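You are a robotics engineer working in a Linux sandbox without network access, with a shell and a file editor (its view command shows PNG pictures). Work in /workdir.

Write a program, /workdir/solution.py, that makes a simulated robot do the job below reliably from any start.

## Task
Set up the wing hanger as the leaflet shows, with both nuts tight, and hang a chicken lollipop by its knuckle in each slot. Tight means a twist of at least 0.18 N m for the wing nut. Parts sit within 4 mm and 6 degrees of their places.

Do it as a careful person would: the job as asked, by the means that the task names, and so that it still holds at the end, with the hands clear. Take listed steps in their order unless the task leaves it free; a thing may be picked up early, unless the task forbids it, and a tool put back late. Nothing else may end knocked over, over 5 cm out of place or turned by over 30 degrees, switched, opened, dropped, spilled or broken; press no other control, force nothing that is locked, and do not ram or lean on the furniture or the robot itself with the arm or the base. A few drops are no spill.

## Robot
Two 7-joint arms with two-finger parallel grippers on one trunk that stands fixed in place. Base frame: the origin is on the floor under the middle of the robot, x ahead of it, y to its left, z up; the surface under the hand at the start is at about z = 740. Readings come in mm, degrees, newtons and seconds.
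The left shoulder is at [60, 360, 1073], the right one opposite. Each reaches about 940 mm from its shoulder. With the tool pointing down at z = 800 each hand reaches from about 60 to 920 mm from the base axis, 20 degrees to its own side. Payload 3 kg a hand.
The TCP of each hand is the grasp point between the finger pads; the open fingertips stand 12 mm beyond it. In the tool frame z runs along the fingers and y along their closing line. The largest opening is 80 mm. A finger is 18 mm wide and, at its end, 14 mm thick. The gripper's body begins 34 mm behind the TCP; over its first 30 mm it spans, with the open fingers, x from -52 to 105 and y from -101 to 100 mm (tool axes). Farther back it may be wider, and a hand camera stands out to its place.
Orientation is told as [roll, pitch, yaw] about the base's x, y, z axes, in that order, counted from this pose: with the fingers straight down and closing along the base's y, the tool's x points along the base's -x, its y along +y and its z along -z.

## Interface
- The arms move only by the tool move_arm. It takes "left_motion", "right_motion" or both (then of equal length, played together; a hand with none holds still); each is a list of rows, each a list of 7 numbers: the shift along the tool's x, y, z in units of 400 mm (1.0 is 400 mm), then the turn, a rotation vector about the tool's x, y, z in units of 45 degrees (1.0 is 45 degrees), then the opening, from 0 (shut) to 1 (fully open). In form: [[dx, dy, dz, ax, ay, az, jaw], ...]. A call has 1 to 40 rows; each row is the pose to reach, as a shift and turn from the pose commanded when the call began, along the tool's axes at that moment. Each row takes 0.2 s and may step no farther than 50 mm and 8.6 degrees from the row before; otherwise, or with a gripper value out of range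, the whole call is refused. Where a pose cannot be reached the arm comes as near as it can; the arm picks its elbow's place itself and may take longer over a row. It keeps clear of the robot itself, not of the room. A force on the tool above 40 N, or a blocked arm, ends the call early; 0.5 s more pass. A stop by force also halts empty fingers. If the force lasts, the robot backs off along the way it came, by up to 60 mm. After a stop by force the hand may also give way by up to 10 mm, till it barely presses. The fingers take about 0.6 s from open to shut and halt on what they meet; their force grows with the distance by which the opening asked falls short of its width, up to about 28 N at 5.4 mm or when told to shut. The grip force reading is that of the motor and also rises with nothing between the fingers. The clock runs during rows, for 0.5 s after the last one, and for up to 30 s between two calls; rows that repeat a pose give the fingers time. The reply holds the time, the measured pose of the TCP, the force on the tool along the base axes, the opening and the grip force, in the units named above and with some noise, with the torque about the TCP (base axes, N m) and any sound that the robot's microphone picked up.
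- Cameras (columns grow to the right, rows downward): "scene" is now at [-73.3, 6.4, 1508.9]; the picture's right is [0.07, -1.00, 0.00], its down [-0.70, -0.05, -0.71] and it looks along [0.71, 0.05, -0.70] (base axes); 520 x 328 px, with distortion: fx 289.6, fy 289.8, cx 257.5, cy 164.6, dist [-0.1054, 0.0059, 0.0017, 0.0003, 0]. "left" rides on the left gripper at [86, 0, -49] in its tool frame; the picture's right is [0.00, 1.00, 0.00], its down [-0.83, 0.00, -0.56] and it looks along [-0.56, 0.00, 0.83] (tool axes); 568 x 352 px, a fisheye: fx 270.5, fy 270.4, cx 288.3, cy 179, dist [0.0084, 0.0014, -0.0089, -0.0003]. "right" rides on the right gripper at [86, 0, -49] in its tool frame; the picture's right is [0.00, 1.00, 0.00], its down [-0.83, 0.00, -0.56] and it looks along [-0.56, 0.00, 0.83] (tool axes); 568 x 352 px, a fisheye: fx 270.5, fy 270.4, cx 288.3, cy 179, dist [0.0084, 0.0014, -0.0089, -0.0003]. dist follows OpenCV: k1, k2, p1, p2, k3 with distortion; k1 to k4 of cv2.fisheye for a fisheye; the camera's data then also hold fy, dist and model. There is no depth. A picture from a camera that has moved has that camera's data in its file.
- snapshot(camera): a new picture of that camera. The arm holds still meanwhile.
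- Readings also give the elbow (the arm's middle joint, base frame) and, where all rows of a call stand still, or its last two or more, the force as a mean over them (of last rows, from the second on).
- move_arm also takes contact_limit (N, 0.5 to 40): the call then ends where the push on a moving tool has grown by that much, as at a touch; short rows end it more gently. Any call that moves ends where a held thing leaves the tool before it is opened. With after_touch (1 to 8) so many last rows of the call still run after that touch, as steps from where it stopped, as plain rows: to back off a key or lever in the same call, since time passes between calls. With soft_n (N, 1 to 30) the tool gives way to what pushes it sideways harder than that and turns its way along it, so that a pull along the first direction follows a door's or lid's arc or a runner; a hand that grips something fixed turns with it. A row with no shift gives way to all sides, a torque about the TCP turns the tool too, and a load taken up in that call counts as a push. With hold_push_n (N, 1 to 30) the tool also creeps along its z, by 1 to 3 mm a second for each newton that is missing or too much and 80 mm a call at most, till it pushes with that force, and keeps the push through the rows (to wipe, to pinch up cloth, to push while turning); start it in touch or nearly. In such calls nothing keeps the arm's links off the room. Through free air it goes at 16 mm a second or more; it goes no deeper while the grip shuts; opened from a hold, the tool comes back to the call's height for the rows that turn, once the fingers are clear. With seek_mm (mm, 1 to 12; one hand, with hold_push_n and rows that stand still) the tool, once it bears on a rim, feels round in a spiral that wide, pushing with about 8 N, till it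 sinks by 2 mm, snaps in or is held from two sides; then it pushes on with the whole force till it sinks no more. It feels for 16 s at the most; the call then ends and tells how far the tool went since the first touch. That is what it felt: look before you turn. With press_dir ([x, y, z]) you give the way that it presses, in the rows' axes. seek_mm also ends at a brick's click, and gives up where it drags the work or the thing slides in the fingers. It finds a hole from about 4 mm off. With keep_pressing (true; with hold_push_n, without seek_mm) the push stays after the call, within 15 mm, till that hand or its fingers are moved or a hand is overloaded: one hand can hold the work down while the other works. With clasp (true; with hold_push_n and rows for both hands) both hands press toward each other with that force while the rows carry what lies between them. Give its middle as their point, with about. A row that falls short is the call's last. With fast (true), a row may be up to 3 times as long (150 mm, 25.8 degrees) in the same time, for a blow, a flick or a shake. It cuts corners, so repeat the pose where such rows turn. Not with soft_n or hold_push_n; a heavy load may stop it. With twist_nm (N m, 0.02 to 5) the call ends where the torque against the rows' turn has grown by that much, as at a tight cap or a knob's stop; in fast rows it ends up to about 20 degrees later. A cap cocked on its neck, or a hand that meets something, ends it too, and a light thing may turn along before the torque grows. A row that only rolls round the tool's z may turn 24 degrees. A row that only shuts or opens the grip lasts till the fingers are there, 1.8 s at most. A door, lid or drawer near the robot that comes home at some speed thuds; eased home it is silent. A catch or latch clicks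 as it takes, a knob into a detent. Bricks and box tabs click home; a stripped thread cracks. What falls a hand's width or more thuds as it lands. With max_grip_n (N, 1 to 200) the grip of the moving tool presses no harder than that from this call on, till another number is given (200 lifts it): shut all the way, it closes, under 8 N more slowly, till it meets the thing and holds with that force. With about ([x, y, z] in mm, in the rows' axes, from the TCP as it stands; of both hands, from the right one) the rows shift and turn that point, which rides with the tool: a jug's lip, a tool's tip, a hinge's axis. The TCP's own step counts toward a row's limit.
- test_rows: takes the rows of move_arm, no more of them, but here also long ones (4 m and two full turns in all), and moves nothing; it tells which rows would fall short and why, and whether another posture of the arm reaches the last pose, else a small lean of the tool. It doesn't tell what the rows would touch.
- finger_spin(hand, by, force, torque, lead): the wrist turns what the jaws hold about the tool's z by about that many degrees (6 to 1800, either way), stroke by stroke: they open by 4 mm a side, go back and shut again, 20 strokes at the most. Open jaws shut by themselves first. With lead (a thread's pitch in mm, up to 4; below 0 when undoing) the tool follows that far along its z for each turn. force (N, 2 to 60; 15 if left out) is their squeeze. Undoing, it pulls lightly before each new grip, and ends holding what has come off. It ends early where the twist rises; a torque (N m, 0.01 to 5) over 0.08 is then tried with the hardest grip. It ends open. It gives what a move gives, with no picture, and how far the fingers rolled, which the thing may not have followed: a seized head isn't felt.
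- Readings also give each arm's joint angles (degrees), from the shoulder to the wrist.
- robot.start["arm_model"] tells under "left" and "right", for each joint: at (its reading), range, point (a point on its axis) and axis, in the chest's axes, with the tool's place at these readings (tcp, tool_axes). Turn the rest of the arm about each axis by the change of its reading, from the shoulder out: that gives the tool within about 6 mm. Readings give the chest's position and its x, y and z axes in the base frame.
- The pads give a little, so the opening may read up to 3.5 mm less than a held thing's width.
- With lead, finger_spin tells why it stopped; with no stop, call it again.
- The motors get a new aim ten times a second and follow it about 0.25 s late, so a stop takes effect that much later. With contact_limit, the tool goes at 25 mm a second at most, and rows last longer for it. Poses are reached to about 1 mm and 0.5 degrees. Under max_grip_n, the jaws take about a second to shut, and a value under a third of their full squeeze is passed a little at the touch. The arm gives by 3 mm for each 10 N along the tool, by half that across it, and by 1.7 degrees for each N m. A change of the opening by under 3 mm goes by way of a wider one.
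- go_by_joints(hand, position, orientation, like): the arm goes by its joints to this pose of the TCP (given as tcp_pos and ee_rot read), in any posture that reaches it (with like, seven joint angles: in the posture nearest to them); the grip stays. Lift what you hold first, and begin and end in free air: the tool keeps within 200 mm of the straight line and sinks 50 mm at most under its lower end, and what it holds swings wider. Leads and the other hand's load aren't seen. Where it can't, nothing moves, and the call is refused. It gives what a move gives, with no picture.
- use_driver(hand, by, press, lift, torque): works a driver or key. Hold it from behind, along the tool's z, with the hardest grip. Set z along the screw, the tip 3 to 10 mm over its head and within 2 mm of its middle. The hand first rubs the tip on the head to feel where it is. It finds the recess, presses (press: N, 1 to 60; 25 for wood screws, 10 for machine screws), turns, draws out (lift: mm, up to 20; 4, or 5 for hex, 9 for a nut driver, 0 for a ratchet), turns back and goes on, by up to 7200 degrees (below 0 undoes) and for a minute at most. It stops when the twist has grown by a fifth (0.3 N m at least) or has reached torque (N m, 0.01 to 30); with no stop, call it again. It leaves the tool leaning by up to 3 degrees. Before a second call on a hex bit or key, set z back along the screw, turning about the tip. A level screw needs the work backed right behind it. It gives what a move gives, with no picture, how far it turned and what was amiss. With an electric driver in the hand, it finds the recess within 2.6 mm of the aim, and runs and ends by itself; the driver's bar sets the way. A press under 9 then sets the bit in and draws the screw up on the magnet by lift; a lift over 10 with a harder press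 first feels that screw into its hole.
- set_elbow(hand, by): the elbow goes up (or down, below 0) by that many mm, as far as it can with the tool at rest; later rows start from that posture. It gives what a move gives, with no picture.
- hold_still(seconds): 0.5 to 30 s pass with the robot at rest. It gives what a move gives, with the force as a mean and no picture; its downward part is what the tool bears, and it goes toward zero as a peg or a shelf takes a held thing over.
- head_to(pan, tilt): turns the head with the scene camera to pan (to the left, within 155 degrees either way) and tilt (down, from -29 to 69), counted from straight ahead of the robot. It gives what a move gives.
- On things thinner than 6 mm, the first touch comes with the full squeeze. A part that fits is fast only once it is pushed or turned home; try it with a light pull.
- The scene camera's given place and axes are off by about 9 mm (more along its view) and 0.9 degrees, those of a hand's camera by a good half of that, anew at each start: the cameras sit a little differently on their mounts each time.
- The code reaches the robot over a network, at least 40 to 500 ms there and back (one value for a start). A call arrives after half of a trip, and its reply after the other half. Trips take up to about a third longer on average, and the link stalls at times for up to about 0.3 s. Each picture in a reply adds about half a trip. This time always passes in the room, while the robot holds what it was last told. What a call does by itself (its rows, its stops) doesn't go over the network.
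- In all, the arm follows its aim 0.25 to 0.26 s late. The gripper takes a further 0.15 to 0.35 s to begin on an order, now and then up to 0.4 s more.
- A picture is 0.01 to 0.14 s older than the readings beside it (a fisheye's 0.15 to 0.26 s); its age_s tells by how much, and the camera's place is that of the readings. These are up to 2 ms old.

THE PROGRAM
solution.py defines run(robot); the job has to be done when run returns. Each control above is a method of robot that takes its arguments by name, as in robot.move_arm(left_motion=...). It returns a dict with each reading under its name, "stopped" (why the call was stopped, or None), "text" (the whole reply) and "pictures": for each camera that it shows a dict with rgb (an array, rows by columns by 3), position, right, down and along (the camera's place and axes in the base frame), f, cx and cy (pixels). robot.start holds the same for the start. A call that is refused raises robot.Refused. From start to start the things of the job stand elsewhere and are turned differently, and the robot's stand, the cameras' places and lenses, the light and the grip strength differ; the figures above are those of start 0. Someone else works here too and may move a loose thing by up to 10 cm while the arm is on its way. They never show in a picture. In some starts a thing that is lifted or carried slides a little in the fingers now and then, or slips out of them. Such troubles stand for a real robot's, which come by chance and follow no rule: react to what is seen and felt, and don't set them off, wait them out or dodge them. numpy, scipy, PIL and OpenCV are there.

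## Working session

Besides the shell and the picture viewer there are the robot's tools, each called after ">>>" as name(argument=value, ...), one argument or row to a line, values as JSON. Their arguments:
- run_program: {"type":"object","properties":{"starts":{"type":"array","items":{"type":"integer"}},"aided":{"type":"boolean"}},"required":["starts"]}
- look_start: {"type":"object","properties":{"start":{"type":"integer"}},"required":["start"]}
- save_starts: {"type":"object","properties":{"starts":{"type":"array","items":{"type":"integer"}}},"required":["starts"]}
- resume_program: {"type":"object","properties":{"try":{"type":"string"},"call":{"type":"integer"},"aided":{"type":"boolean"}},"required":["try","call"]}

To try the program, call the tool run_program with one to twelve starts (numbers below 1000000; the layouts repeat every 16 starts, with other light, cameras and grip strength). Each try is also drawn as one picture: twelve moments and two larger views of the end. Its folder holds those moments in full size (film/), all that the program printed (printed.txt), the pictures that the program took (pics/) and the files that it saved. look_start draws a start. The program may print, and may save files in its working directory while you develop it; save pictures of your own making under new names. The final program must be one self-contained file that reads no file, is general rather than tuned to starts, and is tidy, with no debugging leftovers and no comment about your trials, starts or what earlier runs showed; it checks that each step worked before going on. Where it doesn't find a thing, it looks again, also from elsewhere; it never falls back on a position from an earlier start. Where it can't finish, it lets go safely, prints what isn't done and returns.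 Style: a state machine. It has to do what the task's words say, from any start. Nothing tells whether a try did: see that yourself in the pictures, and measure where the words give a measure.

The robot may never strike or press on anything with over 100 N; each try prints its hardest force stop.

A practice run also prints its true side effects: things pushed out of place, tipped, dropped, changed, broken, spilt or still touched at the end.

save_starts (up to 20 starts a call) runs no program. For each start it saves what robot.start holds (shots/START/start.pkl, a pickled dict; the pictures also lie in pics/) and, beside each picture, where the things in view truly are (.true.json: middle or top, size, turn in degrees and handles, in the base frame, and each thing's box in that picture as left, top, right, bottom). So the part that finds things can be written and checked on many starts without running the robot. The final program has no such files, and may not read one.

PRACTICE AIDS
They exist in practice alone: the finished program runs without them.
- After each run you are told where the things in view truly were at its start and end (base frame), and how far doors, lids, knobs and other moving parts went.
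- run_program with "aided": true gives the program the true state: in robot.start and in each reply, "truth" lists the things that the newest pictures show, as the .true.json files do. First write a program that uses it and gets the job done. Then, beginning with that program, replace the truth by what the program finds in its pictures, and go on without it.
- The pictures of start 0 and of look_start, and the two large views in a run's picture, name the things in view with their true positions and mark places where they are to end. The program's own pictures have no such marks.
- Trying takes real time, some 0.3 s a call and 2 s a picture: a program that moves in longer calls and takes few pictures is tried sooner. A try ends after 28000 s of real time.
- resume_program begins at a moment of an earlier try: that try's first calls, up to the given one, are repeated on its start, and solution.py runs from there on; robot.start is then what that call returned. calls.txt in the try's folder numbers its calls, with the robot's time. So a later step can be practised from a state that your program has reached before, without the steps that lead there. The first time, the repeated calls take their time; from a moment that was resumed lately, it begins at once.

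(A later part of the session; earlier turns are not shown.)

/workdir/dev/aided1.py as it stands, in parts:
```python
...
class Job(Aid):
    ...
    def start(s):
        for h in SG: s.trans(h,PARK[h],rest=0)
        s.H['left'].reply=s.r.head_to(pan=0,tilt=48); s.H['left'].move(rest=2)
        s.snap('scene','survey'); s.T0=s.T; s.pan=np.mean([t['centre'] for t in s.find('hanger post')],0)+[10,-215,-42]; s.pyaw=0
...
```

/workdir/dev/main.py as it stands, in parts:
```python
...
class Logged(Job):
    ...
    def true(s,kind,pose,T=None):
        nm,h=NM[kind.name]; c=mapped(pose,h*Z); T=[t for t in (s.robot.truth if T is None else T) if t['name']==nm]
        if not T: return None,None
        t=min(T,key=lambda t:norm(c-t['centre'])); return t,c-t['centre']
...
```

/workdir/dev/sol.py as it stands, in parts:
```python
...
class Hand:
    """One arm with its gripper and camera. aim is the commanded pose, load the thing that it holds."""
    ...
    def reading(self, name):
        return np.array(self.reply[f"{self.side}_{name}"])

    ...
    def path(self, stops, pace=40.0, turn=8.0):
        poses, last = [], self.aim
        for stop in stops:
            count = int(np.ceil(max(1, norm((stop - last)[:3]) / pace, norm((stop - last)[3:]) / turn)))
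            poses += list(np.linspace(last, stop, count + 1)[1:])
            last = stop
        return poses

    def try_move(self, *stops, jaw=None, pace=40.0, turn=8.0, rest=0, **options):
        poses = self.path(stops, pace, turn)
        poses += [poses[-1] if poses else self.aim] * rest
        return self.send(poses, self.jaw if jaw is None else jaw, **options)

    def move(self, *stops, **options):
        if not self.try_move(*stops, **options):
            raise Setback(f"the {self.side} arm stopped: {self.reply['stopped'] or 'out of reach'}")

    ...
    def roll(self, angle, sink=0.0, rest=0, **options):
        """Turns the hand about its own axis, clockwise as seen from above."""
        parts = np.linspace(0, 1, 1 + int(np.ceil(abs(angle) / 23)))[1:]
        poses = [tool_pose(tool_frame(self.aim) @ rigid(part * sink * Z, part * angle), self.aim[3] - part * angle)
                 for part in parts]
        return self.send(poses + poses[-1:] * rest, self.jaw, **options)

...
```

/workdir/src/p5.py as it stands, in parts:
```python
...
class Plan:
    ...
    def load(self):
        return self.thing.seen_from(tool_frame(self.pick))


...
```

```bash
cd /workdir; cat dev/main.py dev/part.py dev/d3.py dev/u7.py
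```

```text
"""Dev-only: runs the job with logging against the truth (the job itself never reads it)."""
import sys,time; sys.path[:0]=['/workdir/dev']
import sol; from sol import *
from rec import Rec
NM={'post':('hanger post',58.5),'rail':('slotted rail',11),'nut':('wing nut',10),'lollipop':('chicken lollipop',42)}
def f1(x): return '['+' '.join('%.1f'%v for v in np.ravel(x))+']'
class Logged(Job):
    def __init__(s,robot):
        super().__init__(robot); robot.job=s; s.all={}
        for st in State:
            if st is not State.DONE: setattr(s,st.name.lower(),s.wrap(st.name.lower()))
    def wrap(s,n):
        f=getattr(s,n)
        def g():
            s.robot.tag=n+' '+s.place.name
            if n not in('choose',): print('%.0fs [%d] %s'%(s.robot.last['time'],s.robot.calls,n.upper()),s.place.name if n in('examine','search') else '',s.desc() if n=='pick' else '')
            s.before(n); r=f(); s.after(n); return r
        return g
    def before(s,n): pass
    def desc(s):
        p=s.plan; return '%s %s %s > %s cost %.0f'%(p.hand.side,'' if not p.result else 'relay' if p.thing.upright else 'stand' if p.result.upright else 'lay',f1(p.pick),f1(p.put),p.cost)
    def true(s,kind,pose,T=None):
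        nm,h=NM[kind.name]; c=mapped(pose,h*Z); T=[t for t in (s.robot.truth if T is None else T) if t['name']==nm]
        if not T: return None,None
        t=min(T,key=lambda t:norm(c-t['centre'])); return t,c-t['centre']
    def err(s,th):
        t,e=s.true(th.kind,th.pose)
        if t is None: return ''
        return 'err %s'%f1(e)+(' dyaw %.1f'%wrap(yaw_of(th.pose)-t['yaw'],th.kind.period) if th.kind.period and th.upright else '')+(' tilt %d/%d'%(tilt_of(th.pose),t['tilt']) if t['tilt']>1 or tilt_of(th.pose)>2 else '')
    def after(s,n):
        r=s.room
        if n=='calibrate': print('  pan',f1(r.pan[:3,3]),'%.2f'%yaw_of(r.pan),[f1(h.mount) for h in s.hands],'leaflet',len(r.fixtures))
        if n=='survey':
            for k in FIRST_LOOKS: print('  ',k.name,[(int(t.middle[0]-r.pan[0,3]),int(t.middle[1]-r.pan[1,3]),round(float(t.score),2))+(() if t.upright else ('L%d'%bearing(t.pose[:3,2]),)) for t in r.things(k)])
        if n=='examine': print('   score %.2f'%s.examined.score,s.err(s.examined))
        if n=='tighten': print('   twist %.2f'%s.place.twist)
def run(robot,cls=Logged):
    robot=Rec(robot); j=cls(robot); r=j.room; a0,h0,s0=r.at_place,r.hanger_in,sol.slide_in_hand
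    def at_place(place,views):
        th=a0(place,views); k=place.kind; seat=r.seat(place); sh=[KNUCKLE] if k is LOLLIPOP else k.shape; t,e=j.true(k,seat)
        print('   at',k.name,'NO' if th is None else 'like %.2f miss %s'%(likeness(sh,views,th.pose)[0],f1(th.pose[:3,3]-seat[:3,3])),'' if t is None else 'true %s tilt %d'%(f1(-e),t['tilt'])); return th
    def hanger_in(views,kind):
        p=h0(views,kind); T=[t for t in robot.truth if t['name'] in('drip pan','slotted rail') and abs(t['centre'][0]-p[0,3])<40]
        print('   hanger',len(views),'kept' if p is r.pan else 'moved '+f1((p-r.pan)[:2,3]),'%.1f'%yaw_of(p),' '.join('%s err %s'%(t['name'][-4:],f1(p[:2,3]-t['centre'][:2])) for t in T)); return p
    def slide_in_hand(L,view):
        m=s0(L,view); t,e=j.true(L.kind,view.tool@L.pose); c=mapped(L.pose,NM[L.kind.name][1]*Z)
        print('   in hand:','' if m[0,3]==0 else 'SLID %s ry %.1f'%(f1(mapped(m,c)-c),Rotation.from_matrix(m[:3,:3]).as_rotvec(degrees=True)[1]),'' if t is None else 'true %s tilt %d'%(f1(-e@view.tool[:3,:3]),t['tilt'])); return m
    r.at_place,r.hanger_in,sol.slide_in_hand=at_place,hanger_in,slide_in_hand
    try: j.run()
    finally: sol.slide_in_hand=s0
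    print('END %.0fs'%robot.last['time'],'calls',robot.calls,'pics',robot.n,'setbacks',j.setbacks); return j
"""Dev-only partial tests: righting of lying lollipops, or forced drops of parts."""
import main; from main import *
class Part(Logged):
    mode=None; dropped=()
    def choose(s):
        if s.mode is None:
            L=[t for t in s.room.things(LOLLIPOP) if not t.upright]; T=[t for t in s.robot.start['truth'] if 'lolli' in t['name'] and t['tilt']>20]
            s.mode='lolly' if L or T else 'drop'; print('MODE',s.mode,[(t['centre'],t['yaw']+90) for t in T])
        if s.mode=='drop':
            if s.room.places[3].plan or s.setbacks>12: return State.FINISH
            return super().choose()
        s.place=s.room.places[5]
        if s.setbacks>5: return State.FINISH
        if s.plan and s.plan.result and s.plan.result.upright and s.plan.result in s.room.loose:
            s.plan=Plan(0,s.plan.hand,s.plan.result,None,s.plan.put,s.plan.put); s.plan.grip=LOLLIPOP.grip; return State.EXAMINE
        L=[t for t in s.room.things(LOLLIPOP) if not t.upright]
        s.plan=min((p for t in L for p in s.planner.rightings(t)),default=None,key=lambda p:p.cost-30*(p.thing is s.examined))
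        if s.plan is None: print('no plan',len(L),len(s.room.things(LOLLIPOP))); return State.FINISH
        return State.PICK if s.plan.thing is s.examined else State.EXAMINE
    def tighten(s): s.let_go(s.hand,44); return State.FINISH
    def pick(s):
        st=super().pick(); k=s.plan.thing.kind
        if s.mode=='drop' and k not in s.dropped:
            s.dropped+=(k,); h=s.hand; g=int(s.room.pan[0,3]+s.room.pan[1,3]+5)//10%3
            if g==1: h.move(up(h.aim,40),moved(h.aim,(0,-30,70)))
            if g==2: h.move(level(h.aim,960)); h.move(level(0.5*(h.aim+s.plan.put),960))
            print('FORCED DROP',k.name,f1(h.pose)); h.grip(h.gap+10); h.grip(0); raise Setback('dropped')
        return st
import sys,glob,time,pickle,os; sys.path[:0]=['/workdir/dev']
from sol import *
src=open('/workdir/dev/d2.py').read().split('\n',2)[2]; exec(src)
def tagged(S,key): return [d for d in S if d['tag'].startswith(key)]
from d3 import *
S=shots(runs('018')[0]); P=pairs(S,'examine the right wing')[:1]+pairs(S,'examine the left wing')[:1]+pairs(S,'recover the right wing')[:1]
ims=[]
for (a,b),span in zip(P,(40,40,170)):
    vs=[mk(a),mk(b)]; c=np.array([615,457,750.2]); pts=blobs(NUT,vs,c,span); print('blobs',pts[:10])
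    for p in pts[:10]:
        R=ranked(recognise(NUT,vs,p,750.2))
        if R[0].score>.25:
          print([(t.middle,round(t.score,2),int(tilt_of(t.pose)),int(bearing(t.pose[:3,2])),round(nut_marks(vs,t.pose),2)) for t in R])
          ims+=[draw(v,[(NUT.shape,R[0].pose)],R[0].middle,35,300,'%.2f'%R[0].score) for v in vs]
sheet(ims,'a.png',4)
```

```bash
cd /workdir; cat dev/d2.py dev/rec.py; cat dev/mock1.py; ls runs/019_start34; cat runs/019_start34/log.txt; cat runs/019_start45/log.txt
```

```text
import sys,glob,time,pickle,os; sys.path[:0]=['/workdir/src','/workdir/dev']
from p4 import *
from rec import shots
from PIL import Image, ImageDraw
np.set_printoptions(precision=1,suppress=True,linewidth=200)
def sheet(ims,out,cols=5):
    ims=[Image.fromarray(i) if isinstance(i,np.ndarray) else i for i in ims]
    w=max(i.width for i in ims); h=max(i.height for i in ims); W=Image.new('RGB',(w*cols,h*((len(ims)+cols-1)//cols)))
    for k,i in enumerate(ims): W.paste(i,((k%cols)*w,(k//cols)*h))
    W.save('/workdir/v/'+out)
def mk(d): return View(d) if d['cam']=='scene' else View(d,d['mount'],d['pose'],d['gap'])
def draw(v,items=(),centre=None,r=None,size=360,label=''):
    if centre is None: M=np.array([[-1.,0,v.size[0]-1],[0,-1,v.size[1]-1]])*size/360; wh=tuple((v.size*size/360).astype(int))
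    else:
        u=v.project(np.array(centre[:3],float)); k=size/2/(r*v.focal[0]/np.linalg.norm(np.array(centre[:3])-v.eye))
        M=np.array([[-k,0,size/2+u[0]*k],[0,-k,size/2+u[1]*k]]); wh=(size,size)
    if not v.fisheye: M=-M; M[:,2]+=wh
    im=Image.fromarray(cv2.warpAffine(np.clip(v.rgb*1.25,0,255).astype(np.uint8),M,wh,flags=cv2.INTER_CUBIC)); D=ImageDraw.Draw(im)
    for (shape,pose),col in zip(items,[(0,255,0),(255,0,255),(0,255,255),(0,0,255)]*19):
        if pose is None: continue
        p,uv,n,s=contour(shape,v,pose)
        for q in uv@M[:,:2].T+M[:,2]: D.ellipse([q[0]-.7,q[1]-.7,q[0]+.7,q[1]+.7],fill=col)
    D.text((2,2),label,fill=(255,255,0)); return im
def tr(d,name,near=None):
    o=[t for t in d['truth'] if name in t['name']]
    if near is None: return o
    return min(o,key=lambda t:np.linalg.norm(np.array(t['centre'])[:len(near)]-near)) if o else None
def panof(S): return np.mean([t['centre'] for t in tr(S[0],'hanger post')],0)+[10,-215,-58]
def runs(p): return sorted(glob.glob('/workdir/runs/%s_*'%p))
def pairs(S,key):
    D=[d for d in S if d['tag'].startswith(key)]; return list(zip(D[::2],D[1::2]))
def scatter(pts,label,size=400):
    im=Image.new('RGB',(size,size),'white'); D=ImageDraw.Draw(im); X=np.array([p[:2] for p in pts],float); lo,hi=X.min(0),X.max(0)
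    f=lambda p:(30+(p[0]-lo[0])/(hi[0]-lo[0])*(size-45),size-25-(p[1]-lo[1])/(hi[1]-lo[1])*(size-45))
    for k in range(6):
        v=lo+(hi-lo)*k/5; x,y=f(v); D.line([x,15,x,size-20],fill='#eee'); D.line([25,y,size,y],fill='#eee'); D.text((x-10,size-15),'%.2f'%v[0],fill='black'); D.text((0,y-5),'%.2f'%v[1],fill='black')
    for p in pts: x,y=f(p); D.ellipse([x-2,y-2,x+2,y+2],fill=p[2])
    D.text((40,2),label,fill='black'); return im
"""Dev-only: records pictures with truth, logs calls."""
import pickle, numpy as np
np.set_printoptions(precision=1,suppress=True,linewidth=200)
class Rec:
    def __init__(s,robot,save=True):
        s._r=robot; s.start=robot.start; s.Refused=robot.Refused; s.f=None; s.tag=''; s.job=None; s.n=0; s.calls=0; s.truth=robot.start.get('truth') or []; s.last=robot.start
    def __getattr__(s,name):
        f=getattr(s._r,name)
        def g(**k):
            r=f(**k); s.calls+=1
            if name=='test_rows': return r
            if 'time' in r: s.last=r
            if name=='snapshot':
                cam=k['camera']; d=dict(r['pictures'][cam]); T=r.get('truth') or []
                if isinstance(T,dict): T=T.get('things',T)
                s.truth=T; d.update(tag=s.tag,cam=cam,truth=T,call=s.calls,time=s.last['time'])
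                if cam!='scene':
                    H=[h for h in s.job.hands if h.side==cam][0]; d.update(pose=H.pose,gap=H.gap,mount=H.mount.copy())
                if s.n%50==0: s.f=open('shots%02d.pkl'%(s.n//50),'wb')
                pickle.dump(d,s.f); s.f.flush()
                s.n+=1
            elif name=='move_arm':
                h='left' if 'left_motion' in k else 'right'
                known=('stops so far','time','left_','right_','chest','head pan','left joints','right joints')
                ex=[l for l in r['text'].split('\n') if l and not l.startswith(known)]
                ex=[e.replace('the force on the tool changed by as much as was asked','TOUCH').replace('the commanded pose','cmd')[:200 if 'stopped in' not in e else 60] for e in ex]
                if ex: print(f"   [{s.calls}] {r['time']:.0f}s",h[0],r[h+'_tcp_pos'],r[h+'_ee_rot'],'F',r[h+'_ft_force'],'T',r[h+'_ft_torque'],'gap',r[h+'_finger_gap'],'>>',ex)
            return r
        return g
def shots(path):
    import glob; o=[]
    for p in sorted(glob.glob(path+'/shots*.pkl')):
        with open(p,'rb') as f:
            while True:
                try: o.append(pickle.load(f))
                except Exception: break
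    return o
"""Logic test: kinematic robot, perception replaced by truth."""
import sys,pickle,json,glob,time; sys.path[:0]=['/workdir/dev']
import sol; from sol import *
np.set_printoptions(precision=0,suppress=True,linewidth=200)
K={'hanger post':(POST,58.5),'slotted rail':(RAIL,11),'wing nut':(NUT,10),'chicken lollipop':(LOLLIPOP,42)}
class World:
    class Refused(Exception): pass
    def __init__(s,k,spin=0,drop=None):
        s.start=pickle.load(open(f'/workdir/shots/{k}/start.pkl','rb')); s.r=dict(s.start); A={}; s.drop=drop; s.lifts=0
        for f in glob.glob(f'/workdir/shots/{k}/pics/*.true.json'):
            d=json.load(open(f))
            for t in (d if isinstance(d,list) else d.get('things',d)): A[tuple(t['centre'])]=t
        s.things=[]; s.pan=rigid(np.mean([t['centre'] for t in A.values() if 'post' in t['name']],0)+[10,-215,-58])
        for t in A.values():
            if t['name'] in K:
                kind,h=K[t['name']]; p=rigid(t['centre'],t['yaw']+(spin if t['tilt']>20 else 0),t['tilt'] if t['tilt']>20 else 0)@rigid((0,0,-h)); s.things.append(Thing(kind,p,1))
        s.held={}; s.notes=[]; s.pics=s.calls=0; s.strokes=0; s.tq=0; s.minc=99
    def head_to(s,**k): return s.r
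    def snapshot(s,camera): s.pics+=1; return {'pictures':{camera:None}}
    def move_arm(s,**k):
        h='left' if 'left_motion' in k else 'right'; rows=np.array(k[h+'_motion']); assert 1<=len(rows)<=40; H=[x for x in s.job.hands if x.side==h][0]; s.calls+=1
        F=tool_frame(at(s.r[h+'_tcp_pos'],*s.r[h+'_ee_rot'][::-1])); L=F; stop=None; s.r=dict(s.r); yaw=H.aim[3]; jaw=rows[-1,6]*80; held=s.held.get(h)
        for r in rows:
            G=F@nudge(np.r_[r[:3]*400,r[3:6]*45]); D=inverse(L)@G; L=G; s.r['time']+=.2
            rv=Rotation.from_matrix(D[:3,:3]).as_rotvec(degrees=True); assert norm(D[:3,3])<=50 and (norm(rv)<=8.6 or norm(rv[:2])<.01 and norm(rv)<=24),(D,rv)
            p=tool_pose(G,yaw); yaw=p[3]
            if H.slack(p)<0 or abs(H.winding(p))>158: s.notes.append('REACH %s %s %d %d'%(h,p,H.slack(p),H.winding(p)))
            if held: held[0].pose=G@held[1]
            if held and s.drop==s.lifts and p[2]>900:
                s.drop=None; t=held[0]; rest=t.kind.rests[-1][0]; t.pose=rigid((s.pan[0,3]-130,p[1],750),77)@rest; held=None; s.held[h]=None; s.r[h+'_finger_gap']=0; stop='the held thing left the tool'; break
            o=[t.balls for t in s.things if not(held and t is held[0]) and not (s.job.plan and apart(t.middle,p)<70 and t.kind is s.job.plan.thing.kind and min(norm(t.balls[:,:3]-p[:3],axis=1))<25 or apart(t.middle,p)<10)]
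            c=clearance(np.vstack(o),p,max(jaw,s.r[h+'_finger_gap'] if held else 0),tips=p[2]<850)
            if c<0: s.notes.append('HIT %s %s %d'%(h,p,c))
            if 'contact_limit' in k and D[2,3]!=0 and G[2,3]<F[2,3]-1:
                if held:
                    t=held[0]; q=t.pose[:3,3]-s.pan[:3,3]; floor={POST:4,RAIL:104,NUT:114,LOLLIPOP:40}[t.kind] if abs(q[0])<35 and abs(q[1])<130 else None
                    if (q[2]<=floor if floor else t.bottom<=750): stop='touch'; break
            if 'twist_nm' in k and s.strokes>12: stop='twist'; break
        s.r[h+'_ft_torque']=[0,0,0]
        if 'twist_nm' in k and held: s.strokes+=1; held[0].pose[2,3]=max(858,held[0].pose[2,3]-.5); held[1]=inverse(G)@held[0].pose; s.tq=.1
        elif held and s.strokes>12: s.tq+=.025; s.r[h+'_ft_torque']=[0,0,s.tq]
        if jaw==0 and not held and not stop and H.jaw>0:
            t=min(s.things,key=lambda t:min(norm(t.balls[:,:3]-p[:3],axis=1)-t.balls[:,3])); ok=min(norm(t.balls[:,:3]-p[:3],axis=1)-t.balls[:,3])<9
            if ok: s.held[h]=[t,inverse(G)@t.pose]
            if p[2]<860: s.strokes=0; s.lifts+=1
            s.r[h+'_finger_gap']=s.job.plan.grip.width*ok
        elif jaw>0:
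            s.r[h+'_finger_gap']=jaw
            if held:
                t=held[0]; s.held[h]=None
                if 20<tilt_of(t.pose)<65: t.pose=rigid((*t.middle[:2],750),33)
        s.r[h+'_tcp_pos']=list(p[:3]); s.r[h+'_ee_rot']=list(p[3:][::-1]); s.r['text']=''; s.r['stopped']=stop; s.r['time']+=.9; return s.r
def go(k,spin=0,drop=None,verbose=False):
    w=World(k,spin,drop)
    class V:
        def __init__(s,pic,mount=None,pose=None,gap=0): s.tool=None if pose is None else tool_frame(pose)
    sol.View=V; sol.find_pan=lambda *a:w.pan; sol.find_leaflet=lambda *a:w.pan@rigid((150,0,-10),10)
    sol.fit=lambda shape,views,pose,spread,*a,**k:(pose,np.zeros(len(spread))); sol.likeness=lambda *a:np.ones(1)
    sol.detect=lambda kind,views,c,span,taken,hints:[Thing(t.kind,t.pose.copy(),1) for t in w.things if t.kind is kind and np.abs(t.middle-c)[:2].max()<span and t.bottom<765 and (norm(taken[:,:3]-t.middle,axis=1)>taken[:,3]+3).all()]
    sol.Room.at_place=lambda r,pl,views:next((Thing(t.kind,r.seat(pl)) for t in w.things if t.kind is pl.kind and norm(t.pose[:3,3]-r.seat(pl)[:3,3])<8),None)
    log=[]
    class J(Job):
        def pick(s):
            p=s.plan; log.append('%s%s%s(%d,%d>%d,%d)'%(p.hand.side[0].upper(),p.thing.kind.name[0],'' if not p.result else '~relay' if p.thing.upright else '~stand' if p.result.upright else '~lay',*p.pick[3:5],*p.put[3:5])); return super().pick()
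        def search(s): log.append('SEARCH'); return super().search()
    t0=time.time(); w.job=J(w); out=sys.stdout; import io; sys.stdout=io.StringIO()
    try: w.job.run()
    finally: txt=sys.stdout.getvalue(); sys.stdout=out
    print(k,spin,w.pan[:2,3],'%ds %d calls %d pics cpu %d'%(w.r['time'],w.calls,w.pics,time.time()-t0),' '.join(l for l in log if verbose or '~' in l or 'S' in l),'' if txt.startswith('The hanger') else txt[:300],w.notes[:3] or '',len(w.notes) or '')
if __name__=='__main__':
    for k in eval(sys.argv[1]): go(*(k if isinstance(k,tuple) else (k,)),verbose=len(sys.argv)>2)
calls.txt
film
film.png
log.txt
pics
printed.txt
shots00.pkl
shots01.pkl
solution.py
0s [0] CALIBRATE  
  pan [680.6 -39.6 750.3] 0.05 ['[-5.8 4.6 2.9 -0.7 0.1 0.1]', '[-3.8 -5.5 8.9 -0.2 0.2 0.0]'] leaflet 1
64s [35] SURVEY  
   post [(24, 214, 0.27)]
   nut [(-219, 302, 0.54), (-166, 198, 0.47)]
   rail [(-158, -2, 0.71)]
   lollipop [(-32, -182, 1.22), (-93, -240, 1.2), (-160, -240, 1.17), (-179, -404, 1.1), (-26, -309, 1.22), (205, -405, 1.15, 'L48'), (26, -243, 1.13)]
MODE lolly [([605.0, -512.0, 754.0], 54.0), ([902.0, -427.0, 754.0], 52.0)]
167s [64] EXAMINE the lollipop in far slot 1 
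   score 1.19 err [0.9 -0.4 0.1] tilt 97/99
175s [68] PICK  right lay [888.0 -444.7 760.9 34.2 -24.0 0.0] > [545.3 271.2 772.1 75.1 -24.0 0.0] cost 39
   [73] 187s r [890.0, -445.4, 761.8] [0.1, -23.9, 33.8] F [-0.1, -0.5, 0.2] T [-0.02, 0.0, -0.02] gap 53.9 >> ['stopped in row 6 (right hand): TOUCH; cmd now lies on the ro']
191s [76] SET_DOWN  
   [78] 203s r [542.5, 269.8, 772.8] [-0.5, -23.9, 75.4] F [-0.3, 0.0, 0.8] T [0.04, -0.01, 0.03] gap 35.7 >> ['stopped in row 11 (right hand): TOUCH; cmd now lies on the r']
207s [81] EXAMINE the lollipop in far slot 1 
   score 1.01 err [0.7 0.9 1.4] tilt 99/99
218s [86] PICK  left stand [541.4 324.5 760.2 -91.2 -22.1 0.0] > [545.3 300.3 825.3 90.0 77.0 0.0] cost 6
   [87] 225s l [542.6, 326.3, 853.3] [0.0, -22.2, -91.4] F [-0.8, 0.0, -0.2] T [0.02, 0.03, -0.01] gap 36.5 >> ['the left forearm leant on something, up to 26 N', 'stopped in row 15 (left hand): the arm was blocked; cmd is n']
the lollipop in far slot 1: the left arm stopped: stopped in row 15 (left hand): the arm was blocked; the commanded pose is now the measured one
225s [87] RECOVER  
235s [94] EXAMINE the lollipop in far slot 1 
   score 1.03 err [2.0 -0.2 -0.0] tilt 98/99
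240s [98] PICK  left stand [542.9 323.4 758.8 -91.7 -22.0 0.0] > [545.3 300.3 825.3 90.0 77.0 0.0] cost 6
   [99] 246s l [533.6, 330.7, 862.1] [0.1, -10.8, -46.0] F [-1.1, 0.5, -0.3] T [0.02, 0.02, 0.01] gap 35.9 >> ['the left forearm leant on something, up to 33 N', 'stopped in row 8 (left hand): the arm was blocked (forearm o']
the lollipop in far slot 1: the left arm stopped: stopped in row 8 (left hand): the arm was blocked (forearm on something outside); the commanded pose is now the measured one
246s [99] RECOVER  
255s [106] EXAMINE the lollipop in far slot 1 
   score 1.03 err [2.7 -0.5 -0.9] tilt 98/99
260s [110] PICK  left stand [543.5 323.1 758.1 -91.3 -21.9 0.0] > [545.3 300.3 825.3 90.0 77.0 0.0] cost 6
   [111] 266s l [531.2, 331.2, 862.8] [0.0, -9.1, -39.4] F [-0.2, 0.0, -0.4] T [0.02, -0.01, 0.0] gap 36.5 >> ['the left forearm leant on something, up to 38 N', 'stopped in row 7 (left hand): the arm was blocked (forearm o']
the lollipop in far slot 1: the left arm stopped: stopped in row 7 (left hand): the arm was blocked (forearm on something outside); the commanded pose is now the measured one
266s [111] RECOVER  
275s [118] EXAMINE the lollipop in far slot 1 
   score 1.04 err [0.6 0.7 0.8] tilt 98/99
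281s [122] PICK  left stand [540.7 324.3 759.7 -90.1 -22.0 0.0] > [545.3 300.3 825.3 90.0 77.0 0.0] cost 6
   [123] 287s l [530.1, 332.6, 861.9] [0.3, -9.1, -37.5] F [0.1, 0.4, -0.7] T [-0.07, -0.03, 0.02] gap 35.8 >> ['the left forearm leant on something, up to 45 N', 'stopped in row 7 (left hand): the arm was blocked (forearm o']
the lollipop in far slot 1: the left arm stopped: stopped in row 7 (left hand): the arm was blocked (forearm on something outside); the commanded pose is now the measured one
287s [123] RECOVER  
296s [130] EXAMINE the lollipop in far slot 1 
   score 1.04 err [1.5 0.5 0.7] tilt 100/99
302s [134] PICK  left stand [543.0 323.9 758.8 -92.7 -23.3 0.0] > [545.3 300.3 825.3 90.0 77.0 0.0] cost 6
   [135] 308s l [531.9, 330.0, 863.5] [0.1, -9.2, -38.1] F [-0.4, 0.9, -0.6] T [-0.02, -0.01, -0.01] gap 36.4 >> ['the left forearm leant on something, up to 35 N', 'hardest press of base, trunk or arm so far: 34 N', 'stopped in row 7 (left hand): the arm was blocked (forearm o']
the lollipop in far slot 1: the left arm stopped: stopped in row 7 (left hand): the arm was blocked (forearm on something outside); the commanded pose is now the measured one
308s [135] RECOVER  
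   [136] 309s l [531.8, 329.8, 863.7] [0.2, -9.2, -38.1] F [-0.2, -0.4, 0.5] T [0.02, 0.07, 0.01] gap 36.4 >> ['hardest press of base, trunk or arm so far: 34 N']
   [137] 310s l [531.8, 329.8, 863.7] [0.2, -9.2, -38.1] F [-0.3, -0.1, 0.1] T [0.0, 0.02, -0.02] gap 36.4 >> ['hardest press of base, trunk or arm so far: 34 N']
   [138] 312s l [530.1, 332.8, 922.8] [0.2, -9.2, -38.1] F [-0.8, -0.1, 0.4] T [-0.03, -0.02, 0.0] gap 36.4 >> ['hardest press of base, trunk or arm so far: 34 N']
   [139] 314s l [521.6, 310.9, 940.8] [0.0, 9.9, 0.0] F [-0.5, 0.3, 0.4] T [0.01, 0.0, -0.02] gap 79.8 >> ['hardest press of base, trunk or arm so far: 34 N']
   [141] 317s l [522.2, 222.4, 941.9] [0.0, 9.9, 0.0] F [0.2, -0.2, 0.3] T [0.04, 0.02, -0.01] gap 79.8 >> ['hardest press of base, trunk or arm so far: 34 N']
317s [142] EXAMINE the lollipop in far slot 1 
   [143] 320s l [524.3, 254.9, 864.0] [0.2, 0.0, 0.0] F [0.4, 0.3, 0.3] T [-0.01, 0.02, -0.01] gap 79.8 >> ['hardest press of base, trunk or arm so far: 34 N']
   [145] 322s l [522.8, 338.7, 862.9] [0.2, 0.0, 0.1] F [-0.4, 0.1, 0.5] T [-0.03, -0.02, -0.03] gap 79.8 >> ['hardest press of base, trunk or arm so far: 34 N']
   score 1.03 err [1.4 0.7 0.8] tilt 99/99
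322s [146] PICK  left stand [542.9 324.2 759.4 -92.5 -22.5 0.0] > [545.3 300.3 825.3 90.0 77.0 0.0] cost 6
   [147] 328s l [531.8, 331.1, 863.2] [0.4, -9.0, -38.1] F [0.4, -0.2, -0.2] T [0.0, -0.01, -0.01] gap 36.4 >> ['the left forearm leant on something, up to 26 N', 'hardest press of base, trunk or arm so far: 34 N', 'stopped in row 7 (left hand): the arm was blocked (forearm o']
the lollipop in far slot 1: the left arm stopped: stopped in row 7 (left hand): the arm was blocked (forearm on something outside); the commanded pose is now the measured one
328s [147] RECOVER  
   [148] 330s l [531.8, 331.0, 863.3] [0.5, -9.0, -38.1] F [-0.1, 0.2, 0.5] T [-0.03, -0.03, -0.02] gap 36.4 >> ['hardest press of base, trunk or arm so far: 34 N']
   [149] 331s l [531.8, 331.0, 863.3] [0.5, -9.0, -38.1] F [0.8, -0.1, 0.1] T [-0.02, 0.03, -0.01] gap 36.4 >> ['hardest press of base, trunk or arm so far: 34 N']
   [150] 332s l [532.9, 333.0, 920.0] [0.5, -9.0, -38.1] F [0.0, 0.3, -0.8] T [-0.04, 0.0, 0.0] gap 36.4 >> ['hardest press of base, trunk or arm so far: 34 N']
   [151] 335s l [523.2, 310.3, 939.7] [0.1, 10.1, -0.1] F [0.1, -0.4, 0.3] T [-0.01, 0.01, -0.02] gap 79.9 >> ['hardest press of base, trunk or arm so far: 34 N']
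   [153] 337s l [523.9, 223.9, 940.4] [0.1, 10.1, -0.2] F [0.5, 0.5, -0.6] T [0.01, 0.03, 0.0] gap 79.9 >> ['hardest press of base, trunk or arm so far: 34 N']
337s [154] FINISH  
   [155] 342s l [441.8, 279.2, 971.8] [2.2, 5.1, -1.6] F [-0.4, -1.4, 0.6] T [0.03, -0.01, 0.0] gap 79.9 >> ['the left forearm leant on something, up to 155 N', 'hardest press of base, trunk or arm so far: 128 N', 'stopped in row 5 (left hand): the arm was blocked; cmd is no']
could not take the hand away: the left arm stopped: stopped in row 5 (left hand): the arm was blocked; the commanded pose is now the measured one
Not done: the right post, the left post, the rail, the right wing nut, the left wing nut, the lollipop in far slot 1, the lollipop in far slot 2, the lollipop in far slot 3, the lollipop in far slot 4, the lollipop in near slot 1, the lollipop in near slot 2, the lollipop in near slot 3, the lollipop in near slot 4
END 342s calls 155 pics 56 setbacks 6
0s [0] CALIBRATE  
  pan [730.2 -38.3 751.0] 0.03 ['[0.7 -11.5 0.6 -0.2 0.1 0.2]', '[-1.4 -2.2 14.7 -0.2 0.1 0.0]'] leaflet 1
68s [35] SURVEY  
   post [(24, 214, 0.31), (-45, 214, 0.28)]
   nut [(-170, 209, 0.54), (-110, 340, 0.46)]
   rail [(-150, 39, 0.75)]
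   lollipop [(-160, -240, 1.19), (-93, -265, 1.19), (-157, -330, 1.22), (-54, -371, 1.17), (-149, -457, 1.12, 'L-107'), (-35, -306, 1.21), (48, -379, 1.17), (58, -258, 1.12)]
MODE lolly [([573.0, -519.0, 754.0], 70.0)]
174s [64] EXAMINE the lollipop in far slot 1 
   score 1.05 err [0.8 1.2 0.9] tilt 97/99
184s [68] PICK  right lay [580.6 -496.1 762.0 87.6 0.0 0.0] > [589.0 221.6 772.9 15.0 0.0 0.0] cost 36
204s [77] SET_DOWN  
   [79] 215s r [588.2, 222.5, 771.5] [0.0, 0.0, 15.2] F [0.3, -0.1, 0.6] T [0.01, 0.03, 0.01] gap 35.4 >> ['stopped in row 12 (right hand): TOUCH; cmd now lies on the r']
220s [82] EXAMINE the lollipop in far slot 1 
   score 1.10 err [0.8 1.7 1.9] tilt 98/99
230s [87] PICK  left stand [531.1 224.5 761.0 0.3 -21.5 0.0] > [560.1 261.6 826.0 90.0 77.0 0.0] cost 8
   [92] 242s l [531.7, 224.2, 764.5] [0.1, -21.3, 0.5] F [-0.4, 0.0, 1.1] T [0.01, 0.03, 0.0] gap 35.7 >> ['stopped in row 5 (left hand): TOUCH; cmd now lies on the row']
246s [95] SET_DOWN  
   [96] 252s l [555.6, 255.7, 883.1] [-1.6, 66.7, 79.1] F [-0.1, -0.2, -0.1] T [-0.04, 0.01, 0.0] gap 15.9 >> ['the left forearm leant on something, up to 32 N', 'stopped in row 20 (left hand): the arm was blocked (forearm ']
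the lollipop in far slot 1: the left arm stopped: stopped in row 20 (left hand): the arm was blocked (forearm on something outside); the commanded pose is now the measured one
252s [96] RECOVER  
255s [98] SET_DOWN  
   [99] 257s l [558.7, 260.8, 894.7] [-1.4, 73.7, 85.5] F [0.4, 0.4, -0.2] T [0.01, 0.02, -0.04] gap 15.9 >> ['the left forearm leant on something, up to 30 N', 'stopped in row 3 (left hand): the arm was blocked (forearm o']
the lollipop in far slot 1: the left arm stopped: stopped in row 3 (left hand): the arm was blocked (forearm on something outside); the commanded pose is now the measured one
257s [99] RECOVER  
259s [101] SET_DOWN  
   [102] 261s l [559.2, 261.7, 885.5] [-0.9, 76.7, 88.9] F [-0.5, -0.4, -0.6] T [0.0, 0.01, 0.0] gap 15.9 >> ['the left forearm leant on something, up to 14 N', 'stopped in row 4 (left hand): the arm was blocked; cmd is no']
the lollipop in far slot 1: the left arm stopped: stopped in row 4 (left hand): the arm was blocked; the commanded pose is now the measured one
261s [102] RECOVER  
   [103] 262s l [559.2, 261.6, 885.5] [-0.9, 76.7, 89.0] F [-0.2, 0.2, -1.0] T [-0.02, -0.03, -0.01] gap 15.9 >> ['the left forearm leant on something, up to 7 N']
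   [104] 264s l [558.9, 260.9, 921.1] [-0.7, 76.7, 89.1] F [0.4, 0.4, -0.9] T [-0.02, 0.01, -0.02] gap 15.8 >> ['the left forearm leant on something, up to 10 N']
264s [104] SET_DOWN  
   [105] 266s l [560.4, 261.4, 879.4] [-1.5, 76.7, 88.2] F [-0.1, 0.1, -0.3] T [0.01, -0.01, 0.0] gap 15.8 >> ['the left forearm leant on something, up to 30 N', 'stopped in row 5 (left hand): the arm was blocked (forearm o']
the lollipop in far slot 1: the left arm stopped: stopped in row 5 (left hand): the arm was blocked (forearm on something outside); the commanded pose is now the measured one
266s [105] RECOVER  
269s [107] SET_DOWN  
   [109] 275s l [561.2, 259.5, 827.7] [-0.9, 76.8, 89.1] F [-0.7, -0.1, -1.1] T [0.0, 0.05, 0.04] gap 15.8 >> ['the left forearm leant on something, up to 40 N', 'hardest press of base, trunk or arm so far: 39 N', 'stopped in row 11 (left hand): the arm was blocked (forearm ']
   [110] 276s l [561.6, 259.5, 828.3] [-0.8, 76.8, 89.2] F [-0.1, 0.3, 0.0] T [-0.03, -0.02, 0.03] gap 15.8 >> ['hardest press of base, trunk or arm so far: 39 N']
   [111] 278s l [561.5, 259.5, 828.3] [-0.8, 76.8, 89.2] F [0.1, 0.2, -0.6] T [-0.01, -0.02, -0.02] gap 35.5 >> ['hardest press of base, trunk or arm so far: 39 N']
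   [112] 280s l [561.8, 258.9, 885.1] [-0.5, 76.8, 89.5] F [0.5, 0.2, 0.4] T [0.02, 0.0, -0.03] gap 35.5 >> ['hardest press of base, trunk or arm so far: 39 N']
280s [112] EXAMINE the lollipop in far slot 1 
   [113] 284s l [542.0, 219.1, 900.1] [-0.1, 0.0, -0.1] F [0.3, 0.0, 0.2] T [0.04, 0.04, 0.0] gap 79.7 >> ['hardest press of base, trunk or arm so far: 39 N']
   [115] 286s l [542.5, 303.5, 899.1] [-0.2, 0.1, -0.1] F [0.4, 0.8, -0.1] T [-0.01, 0.0, 0.03] gap 79.7 >> ['hardest press of base, trunk or arm so far: 39 N']
   score 1.22 err [-0.2 1.7 2.3]
no plan 0 8
286s [116] FINISH  
   [117] 292s l [341.7, 379.2, 1030.3] [-0.2, 0.0, 0.0] F [0.8, -0.1, -0.3] T [-0.01, -0.01, 0.0] gap 79.7 >> ['hardest press of base, trunk or arm so far: 39 N']
Not done: the right post, the left post, the rail, the right wing nut, the left wing nut, the lollipop in far slot 1, the lollipop in far slot 2, the lollipop in far slot 3, the lollipop in far slot 4, the lollipop in near slot 1, the lollipop in near slot 2, the lollipop in near slot 3, the lollipop in near slot 4
END 292s calls 117 pics 37 setbacks 4
```

View /workdir/start0/pics/000_scene.png

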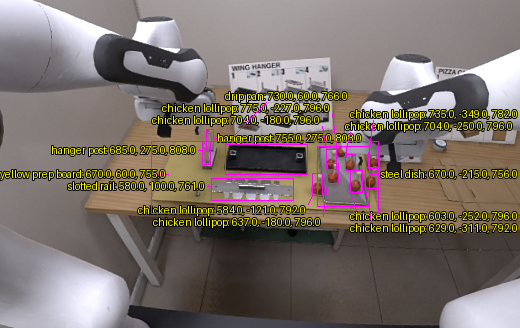

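```bash
cd /workdir; python3 - <<'E'
import pickle,numpy as np,json,glob
s=pickle.load(open('shots/0/start.pkl','rb'))
print(s.keys()); print(s['arm_model']['left'])
for k in range(16):
    A={}
    for f in glob.glob(f'shots/{k}/pics/*.true.json'):
        d=json.load(open(f))
        for t in (d if isinstance(d,list) else d.get('things',d)): A[tuple(t['centre'])]=t
    p=np.mean([t['centre'] for t in A.values() if 'post' in t['name']],0)+[10,-215,-58]
    s=pickle.load(open(f'shots/{k}/start.pkl','rb'))
    print(k,p[:2],s['left_elbow'],s['right_elbow'],[ (t['name'][:4],int(t['centre'][0]-p[0]),int(t['centre'][1]-p[1]),t['yaw'],t['tilt']) for t in A.values() if t['name']=='wing nut' or ('lolli' in t['name'] and t['tilt']>20)])
E
head -5 runs/019_start34/calls.txt; python3 dev/mock1.py "list(range(16))"
```

```text
dict_keys(['stopped', 'text', 'time', 'left_tcp_pos', 'left_ee_rot', 'left_ft_force', 'left_ft_torque', 'left_finger_gap', 'left_finger_force', 'left_joint angles', 'left_elbow', 'right_tcp_pos', 'right_ee_rot', 'right_ft_force', 'right_ft_torque', 'right_finger_gap', 'right_finger_force', 'right_joint angles', 'right_elbow', 'chest position', 'chest axes', 'head pan, tilt', 'pictures', 'arm_model'])
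{'at': [4.88, -12.65, 5.46, 136.34, 1.44, 56.26, 9.42], 'range': [[-164.0, 164.0], [-99.0, 99.0], [-164.0, 164.0], [6.0, 174.0], [-164.0, 164.0], [-33.0, 179.0], [-209.0, 119.0]], 'point': [[60.0, 360.0, 0.0], [60.0, 360.0, 0.0], [-8.9, 365.9, 308.3], [70.2, 351.2, 326.3], [430.1, 289.5, 181.6], [430.1, 289.5, 181.6], [516.9, 275.1, 74.6]], 'axis': [[0.0, 0.0, -1.0], [0.0851, 0.9964, 0.0], [0.2182, -0.0186, -0.9757], [0.1773, 0.9839, 0.0208], [-0.8203, 0.136, 0.5555], [0.1636, 0.9865, 0.0], [0.0001, 0.0, 1.0]], 'slides': [False, False, False, False, False, False, False], 'tcp': [516.9, 275.1, -25.4], 'tool_axes': [[-1.0, -0.0001, 0.0001], [-0.0001, 1.0, 0.0], [-0.0001, 0.0, -1.0]]}
0 [730.  60.] [69.0, 351.0, 1398.5] [73.2, -346.3, 1396.5] [('wing', -188, 223, -149.0, 0), ('wing', -115, 399, 179.0, 96)]
1 [580.  10.] [214.6, 303.5, 1357.2] [46.7, -356.0, 1398.0] [('wing', -219, 227, -61.0, 0), ('wing', -199, 282, -83.0, 0)]
2 [680. -40.] [115.6, 319.4, 1391.5] [76.2, -360.9, 1399.7] [('chic', -75, -472, -36.0, 99), ('chic', 222, -387, -38.0, 99), ('wing', -166, 199, -160.0, 0), ('wing', -219, 303, 24.0, 0)]
3 [730.  10.] [142.1, 319.8, 1385.6] [160.5, -350.1, 1382.6] [('wing', -194, 253, 1.0, 0), ('wing', -236, 277, -84.0, 0)]
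4 [730. -90.] [207.0, 319.9, 1360.7] [102.3, -360.0, 1397.6] [('chic', -131, -465, -5.0, 99), ('wing', -192, 221, -65.0, 0), ('wing', -147, 262, 145.0, 0)]
5 [580.  60.] [79.4, 348.1, 1399.9] [78.0, -350.5, 1400.7] [('chic', -159, -462, 9.0, 98), ('wing', -112, 242, 73.0, 0), ('wing', -115, 332, -55.0, 0)]
6 [680. -40.] [190.3, 323.5, 1371.7] [50.7, -352.3, 1400.7] [('wing', -209, 262, -20.0, 0), ('wing', -211, 373, -89.0, 0)]
7 [730.  10.] [178.6, 322.3, 1374.3] [71.7, -356.6, 1397.0] [('wing', -115, 284, -69.0, 0), ('wing', -185, 352, 124.0, 0)]
8 [680.  60.] [160.8, 339.1, 1384.3] [145.3, -340.5, 1387.7] [('wing', -256, 218, 81.0, 0), ('wing', -110, 321, -168.0, 0)]
9 [630.  10.] [172.6, 333.0, 1377.4] [100.3, -350.0, 1394.2] [('wing', -235, 258, -89.0, 0), ('wing', -160, 404, 180.0, 96)]
10 [580.  60.] [113.0, 333.5, 1394.6] [122.4, -335.0, 1391.9] [('chic', 8, -458, 137.0, 99), ('wing', -187, 247, -79.0, 0), ('wing', -125, 279, -159.0, 0)]
11 [730.  60.] [163.4, 335.5, 1384.2] [130.7, -338.5, 1389.1] [('wing', -195, 215, 136.0, 0), ('wing', -183, 320, 85.0, 0)]
12 [580.  10.] [132.5, 340.2, 1391.8] [152.7, -354.8, 1389.5] [('chic', -36, -437, -158.0, 99), ('wing', -192, 248, -74.0, 0), ('wing', -230, 353, 124.0, 0)]
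13 [730. -40.] [169.0, 310.4, 1376.7] [-17.5, -363.6, 1390.5] [('chic', -157, -480, -20.0, 99), ('wing', -171, 210, -152.0, 0), ('wing', -111, 341, 35.0, 0)]
14 [680.  10.] [150.0, 338.4, 1384.0] [-9.5, -361.4, 1392.1] [('chic', 186, -245, 93.0, 99), ('wing', -237, 213, 89.0, 96), ('wing', -219, 363, 110.0, 0)]
15 [680. 110.] [101.7, 345.8, 1396.8] [86.0, -344.2, 1396.0] [('chic', 191, -294, -79.0, 98), ('wing', -192, 317, 32.0, 0), ('wing', -136, 396, 174.0, 96)]
1 1.7 s move_arm
2 4.4 s move_arm
3 5.8 s head_to
4 7.0 s move_arm
5 7.4 s snapshot
0 0 [730.  60.] 818s 399 calls 119 pics cpu 22 Ln~stand(0,0>90,58) Ln~relay(31,0>0,0)   
1 0 [580.  10.] 755s 372 calls 113 pics cpu 16    
2 0 [680. -40.] 886s 425 calls 125 pics cpu 23 Rl~lay(144,0>0,0) Rl~stand(0,-22>-90,77) Rl~lay(-38,-24>90,-23) Ll~stand(-89,-22>90,77)   
3 0 [730.  10.] 767s 374 calls 113 pics cpu 14    
4 0 [730. -90.] 832s 401 calls 119 pics cpu 21 Rl~lay(-5,0>90,0) Ll~stand(-89,-22>90,77)   
5 0 [580.  60.] 818s 398 calls 119 pics cpu 22 Rl~lay(9,0>90,0) Ll~stand(-90,-21>90,77)   
6 0 [680. -40.] 765s 374 calls 113 pics cpu 21    
7 0 [730.  10.] 794s 387 calls 116 pics cpu 24 Ln~relay(-69,0>0,0)   
8 0 [680.  60.] 755s 371 calls 113 pics cpu 20    
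9 0 [630.  10.] 785s 385 calls 116 pics cpu 25 Ln~stand(0,0>90,58)   
10 0 [580.  60.] 806s 397 calls 119 pics cpu 23 Rl~lay(-43,0>0,0) Rl~stand(0,-22>-90,77)   
11 0 [730.  60.] 789s 386 calls 116 pics cpu 19 Ln~relay(-44,0>0,0)   
12 0 [580.  10.] 811s 398 calls 119 pics cpu 27 Rl~lay(22,0>0,0) Rl~stand(0,-22>-90,77)   
13 0 [730. -40.] 830s 400 calls 119 pics cpu 21 Rl~lay(160,0>0,0) Rl~stand(0,-22>-90,77)   
14 0 [680.  10.] 860s 413 calls 122 pics cpu 23 Ln~stand(-91,0>90,58) Rl~lay(62,-24>60,-23) Ll~stand(-90,-22>90,77)   
15 0 [680. 110.] 849s 410 calls 122 pics cpu 26 Ln~stand(-6,0>90,58) Rl~lay(100,-12>0,-11) Rl~stand(0,-21>-90,77)   
```

```bash
cd /workdir; cat > dev/elb.py <<'E'
"""Dev-only: how the elbow moves."""
import sys,pickle; sys.path[:0]=['/workdir/dev']
from sol import *
np.set_printoptions(precision=0,suppress=True,linewidth=200)
def run(robot):
    L=[]
    class R:
        start=robot.start; Refused=robot.Refused
        def move_arm(s,**k):
            r=robot.move_arm(**k); L.append((k,{a:b for a,b in r.items() if a not in('pictures',)})); return r
    f=open('log.txt','w')
    for side in ('left',):
        h=Hand(R(),side); g=h.sign
        def show(t): print(t,h.pose,'E',h.reading('elbow'),'J',h.reading('joint angles'),h.reply['stopped'] or '',file=f,flush=True)
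        def go(*p,n=1):
            a=h.aim.copy(); b=np.array(p,float)*[1,g,1,g,1,g]
            for k in range(1,n+1): h.try_move(a+(b-a)*k/n,rest=2 if k==n else 0); show('')
        def elbow(by):
            h.reply=robot.set_elbow(hand=side,by=by); L.append(({'elbow':by},dict(h.reply))); show('set %d'%by); print('   ',[l for l in h.reply['text'].split('\n') if not l.startswith(('left_','right_','chest','head','left j','right j'))],file=f)
        show('start'); go(340,380,1030,0,0,0); go(541,324,900,0,0,0)
        go(541,324,900,-91,-22,0,n=4); h.move(rest=20); show('wait'); go(541,324,900,0,0,0,n=2); h.move(rest=20); show('wait')
        go(340,380,1030,0,0,0,n=2); elbow(200); elbow(200)
        go(541,324,900,0,0,0); go(541,324,900,-91,-22,0); elbow(200); go(541,324,830,-91,-22,0); go(541,324,900,-91,-22,0)
        go(560,262,940,90,77,0,n=6); elbow(200); go(560,262,900,90,77,0); go(560,262,940,0,0,0,n=3); elbow(200)
        go(560,262,940,90,77,0,n=3); go(560,262,940,0,0,0); go(340,380,1030,0,0,0); elbow(200)
        go(680,100,980,0,0,0); go(680,100,980,-120,0,0,n=2); go(680,100,980,60,0,0,n=2); go(680,100,980,0,0,0)
        h.roll(90); show('roll'); h.roll(-179); show('roll'); h.roll(89); show('roll')
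        go(340,380,1030,0,0,0); elbow(-40); elbow(-40); elbow(200)
    pickle.dump(L,open('elb.pkl','wb'))
E
cat > solution.py <<'E'
import sys; sys.path.insert(0,'/workdir/dev')
from elb import run
E
```

```text
(no output)
```

>>> run_program(
  starts=[15],
)

```text
start 15: the program ran to its end; ended at 107 s after 50 calls; force stops 0; side effects: none; picture: runs/020_start15/film.png
truly, at the start (base frame, mm): hanger post middle [635.0, 325.0, 808.0], turned -90.0 degrees; hanger post middle [705.0, 325.0, 808.0], turned -90.0 degrees; slotted rail middle [534.0, 246.0, 761.0], turned -99.0 degrees; chicken lollipop middle [519.0, -200.0, 796.0], turned -90.0 degrees; chicken lollipop middle [586.0, -200.0, 796.0], turned -90.0 degrees; chicken lollipop middle [653.0, -200.0, 796.0], turned -90.0 degrees; chicken lollipop middle [871.0, -184.0, 754.0], turned -79.0 degrees; chicken lollipop middle [516.0, -111.0, 796.0], turned 95.0 degrees; chicken lollipop middle [618.0, -68.0, 792.0], turned 81.0 degrees; chicken lollipop middle [654.0, -130.0, 796.0], turned -90.0 degrees; chicken lollipop middle [720.0, -130.0, 796.0], turned -90.0 degrees; wing nut middle [488.0, 427.0, 760.0], turned 32.0 degrees; wing nut middle [544.0, 506.0, 747.0], turned 174.0 degrees; steel dish middle [620.0, -165.0, 756.0], turned -90.0 degrees; yellow prep board middle [620.0, 110.0, 755.0], turned -90.0 degrees; drip pan middle [680.0, 110.0, 766.0], turned -90.0 degrees
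truly, at the end (base frame, mm): hanger post middle [635.0, 325.0, 808.0], turned -90.0 degrees; hanger post middle [705.0, 325.0, 808.0], turned -90.0 degrees; slotted rail middle [534.0, 246.0, 761.0], turned -99.0 degrees; chicken lollipop middle [519.0, -200.0, 796.0], turned -90.0 degrees; chicken lollipop middle [586.0, -200.0, 796.0], turned -90.0 degrees; chicken lollipop middle [653.0, -200.0, 796.0], turned -90.0 degrees; chicken lollipop middle [871.0, -184.0, 754.0], turned -79.0 degrees; chicken lollipop middle [516.0, -111.0, 796.0], turned 95.0 degrees; chicken lollipop middle [618.0, -68.0, 792.0], turned 81.0 degrees; chicken lollipop middle [654.0, -130.0, 796.0], turned -90.0 degrees; chicken lollipop middle [720.0, -130.0, 796.0], turned -90.0 degrees; wing nut middle [488.0, 427.0, 760.0], turned 32.0 degrees; wing nut middle [544.0, 506.0, 747.0], turned 174.0 degrees; steel dish middle [620.0, -165.0, 756.0], turned -90.0 degrees; brown drumette middle [770.0, -338.0, 758.0], turned -176.0 degrees; yellow prep board middle [620.0, 110.0, 755.0], turned -90.0 degrees
```

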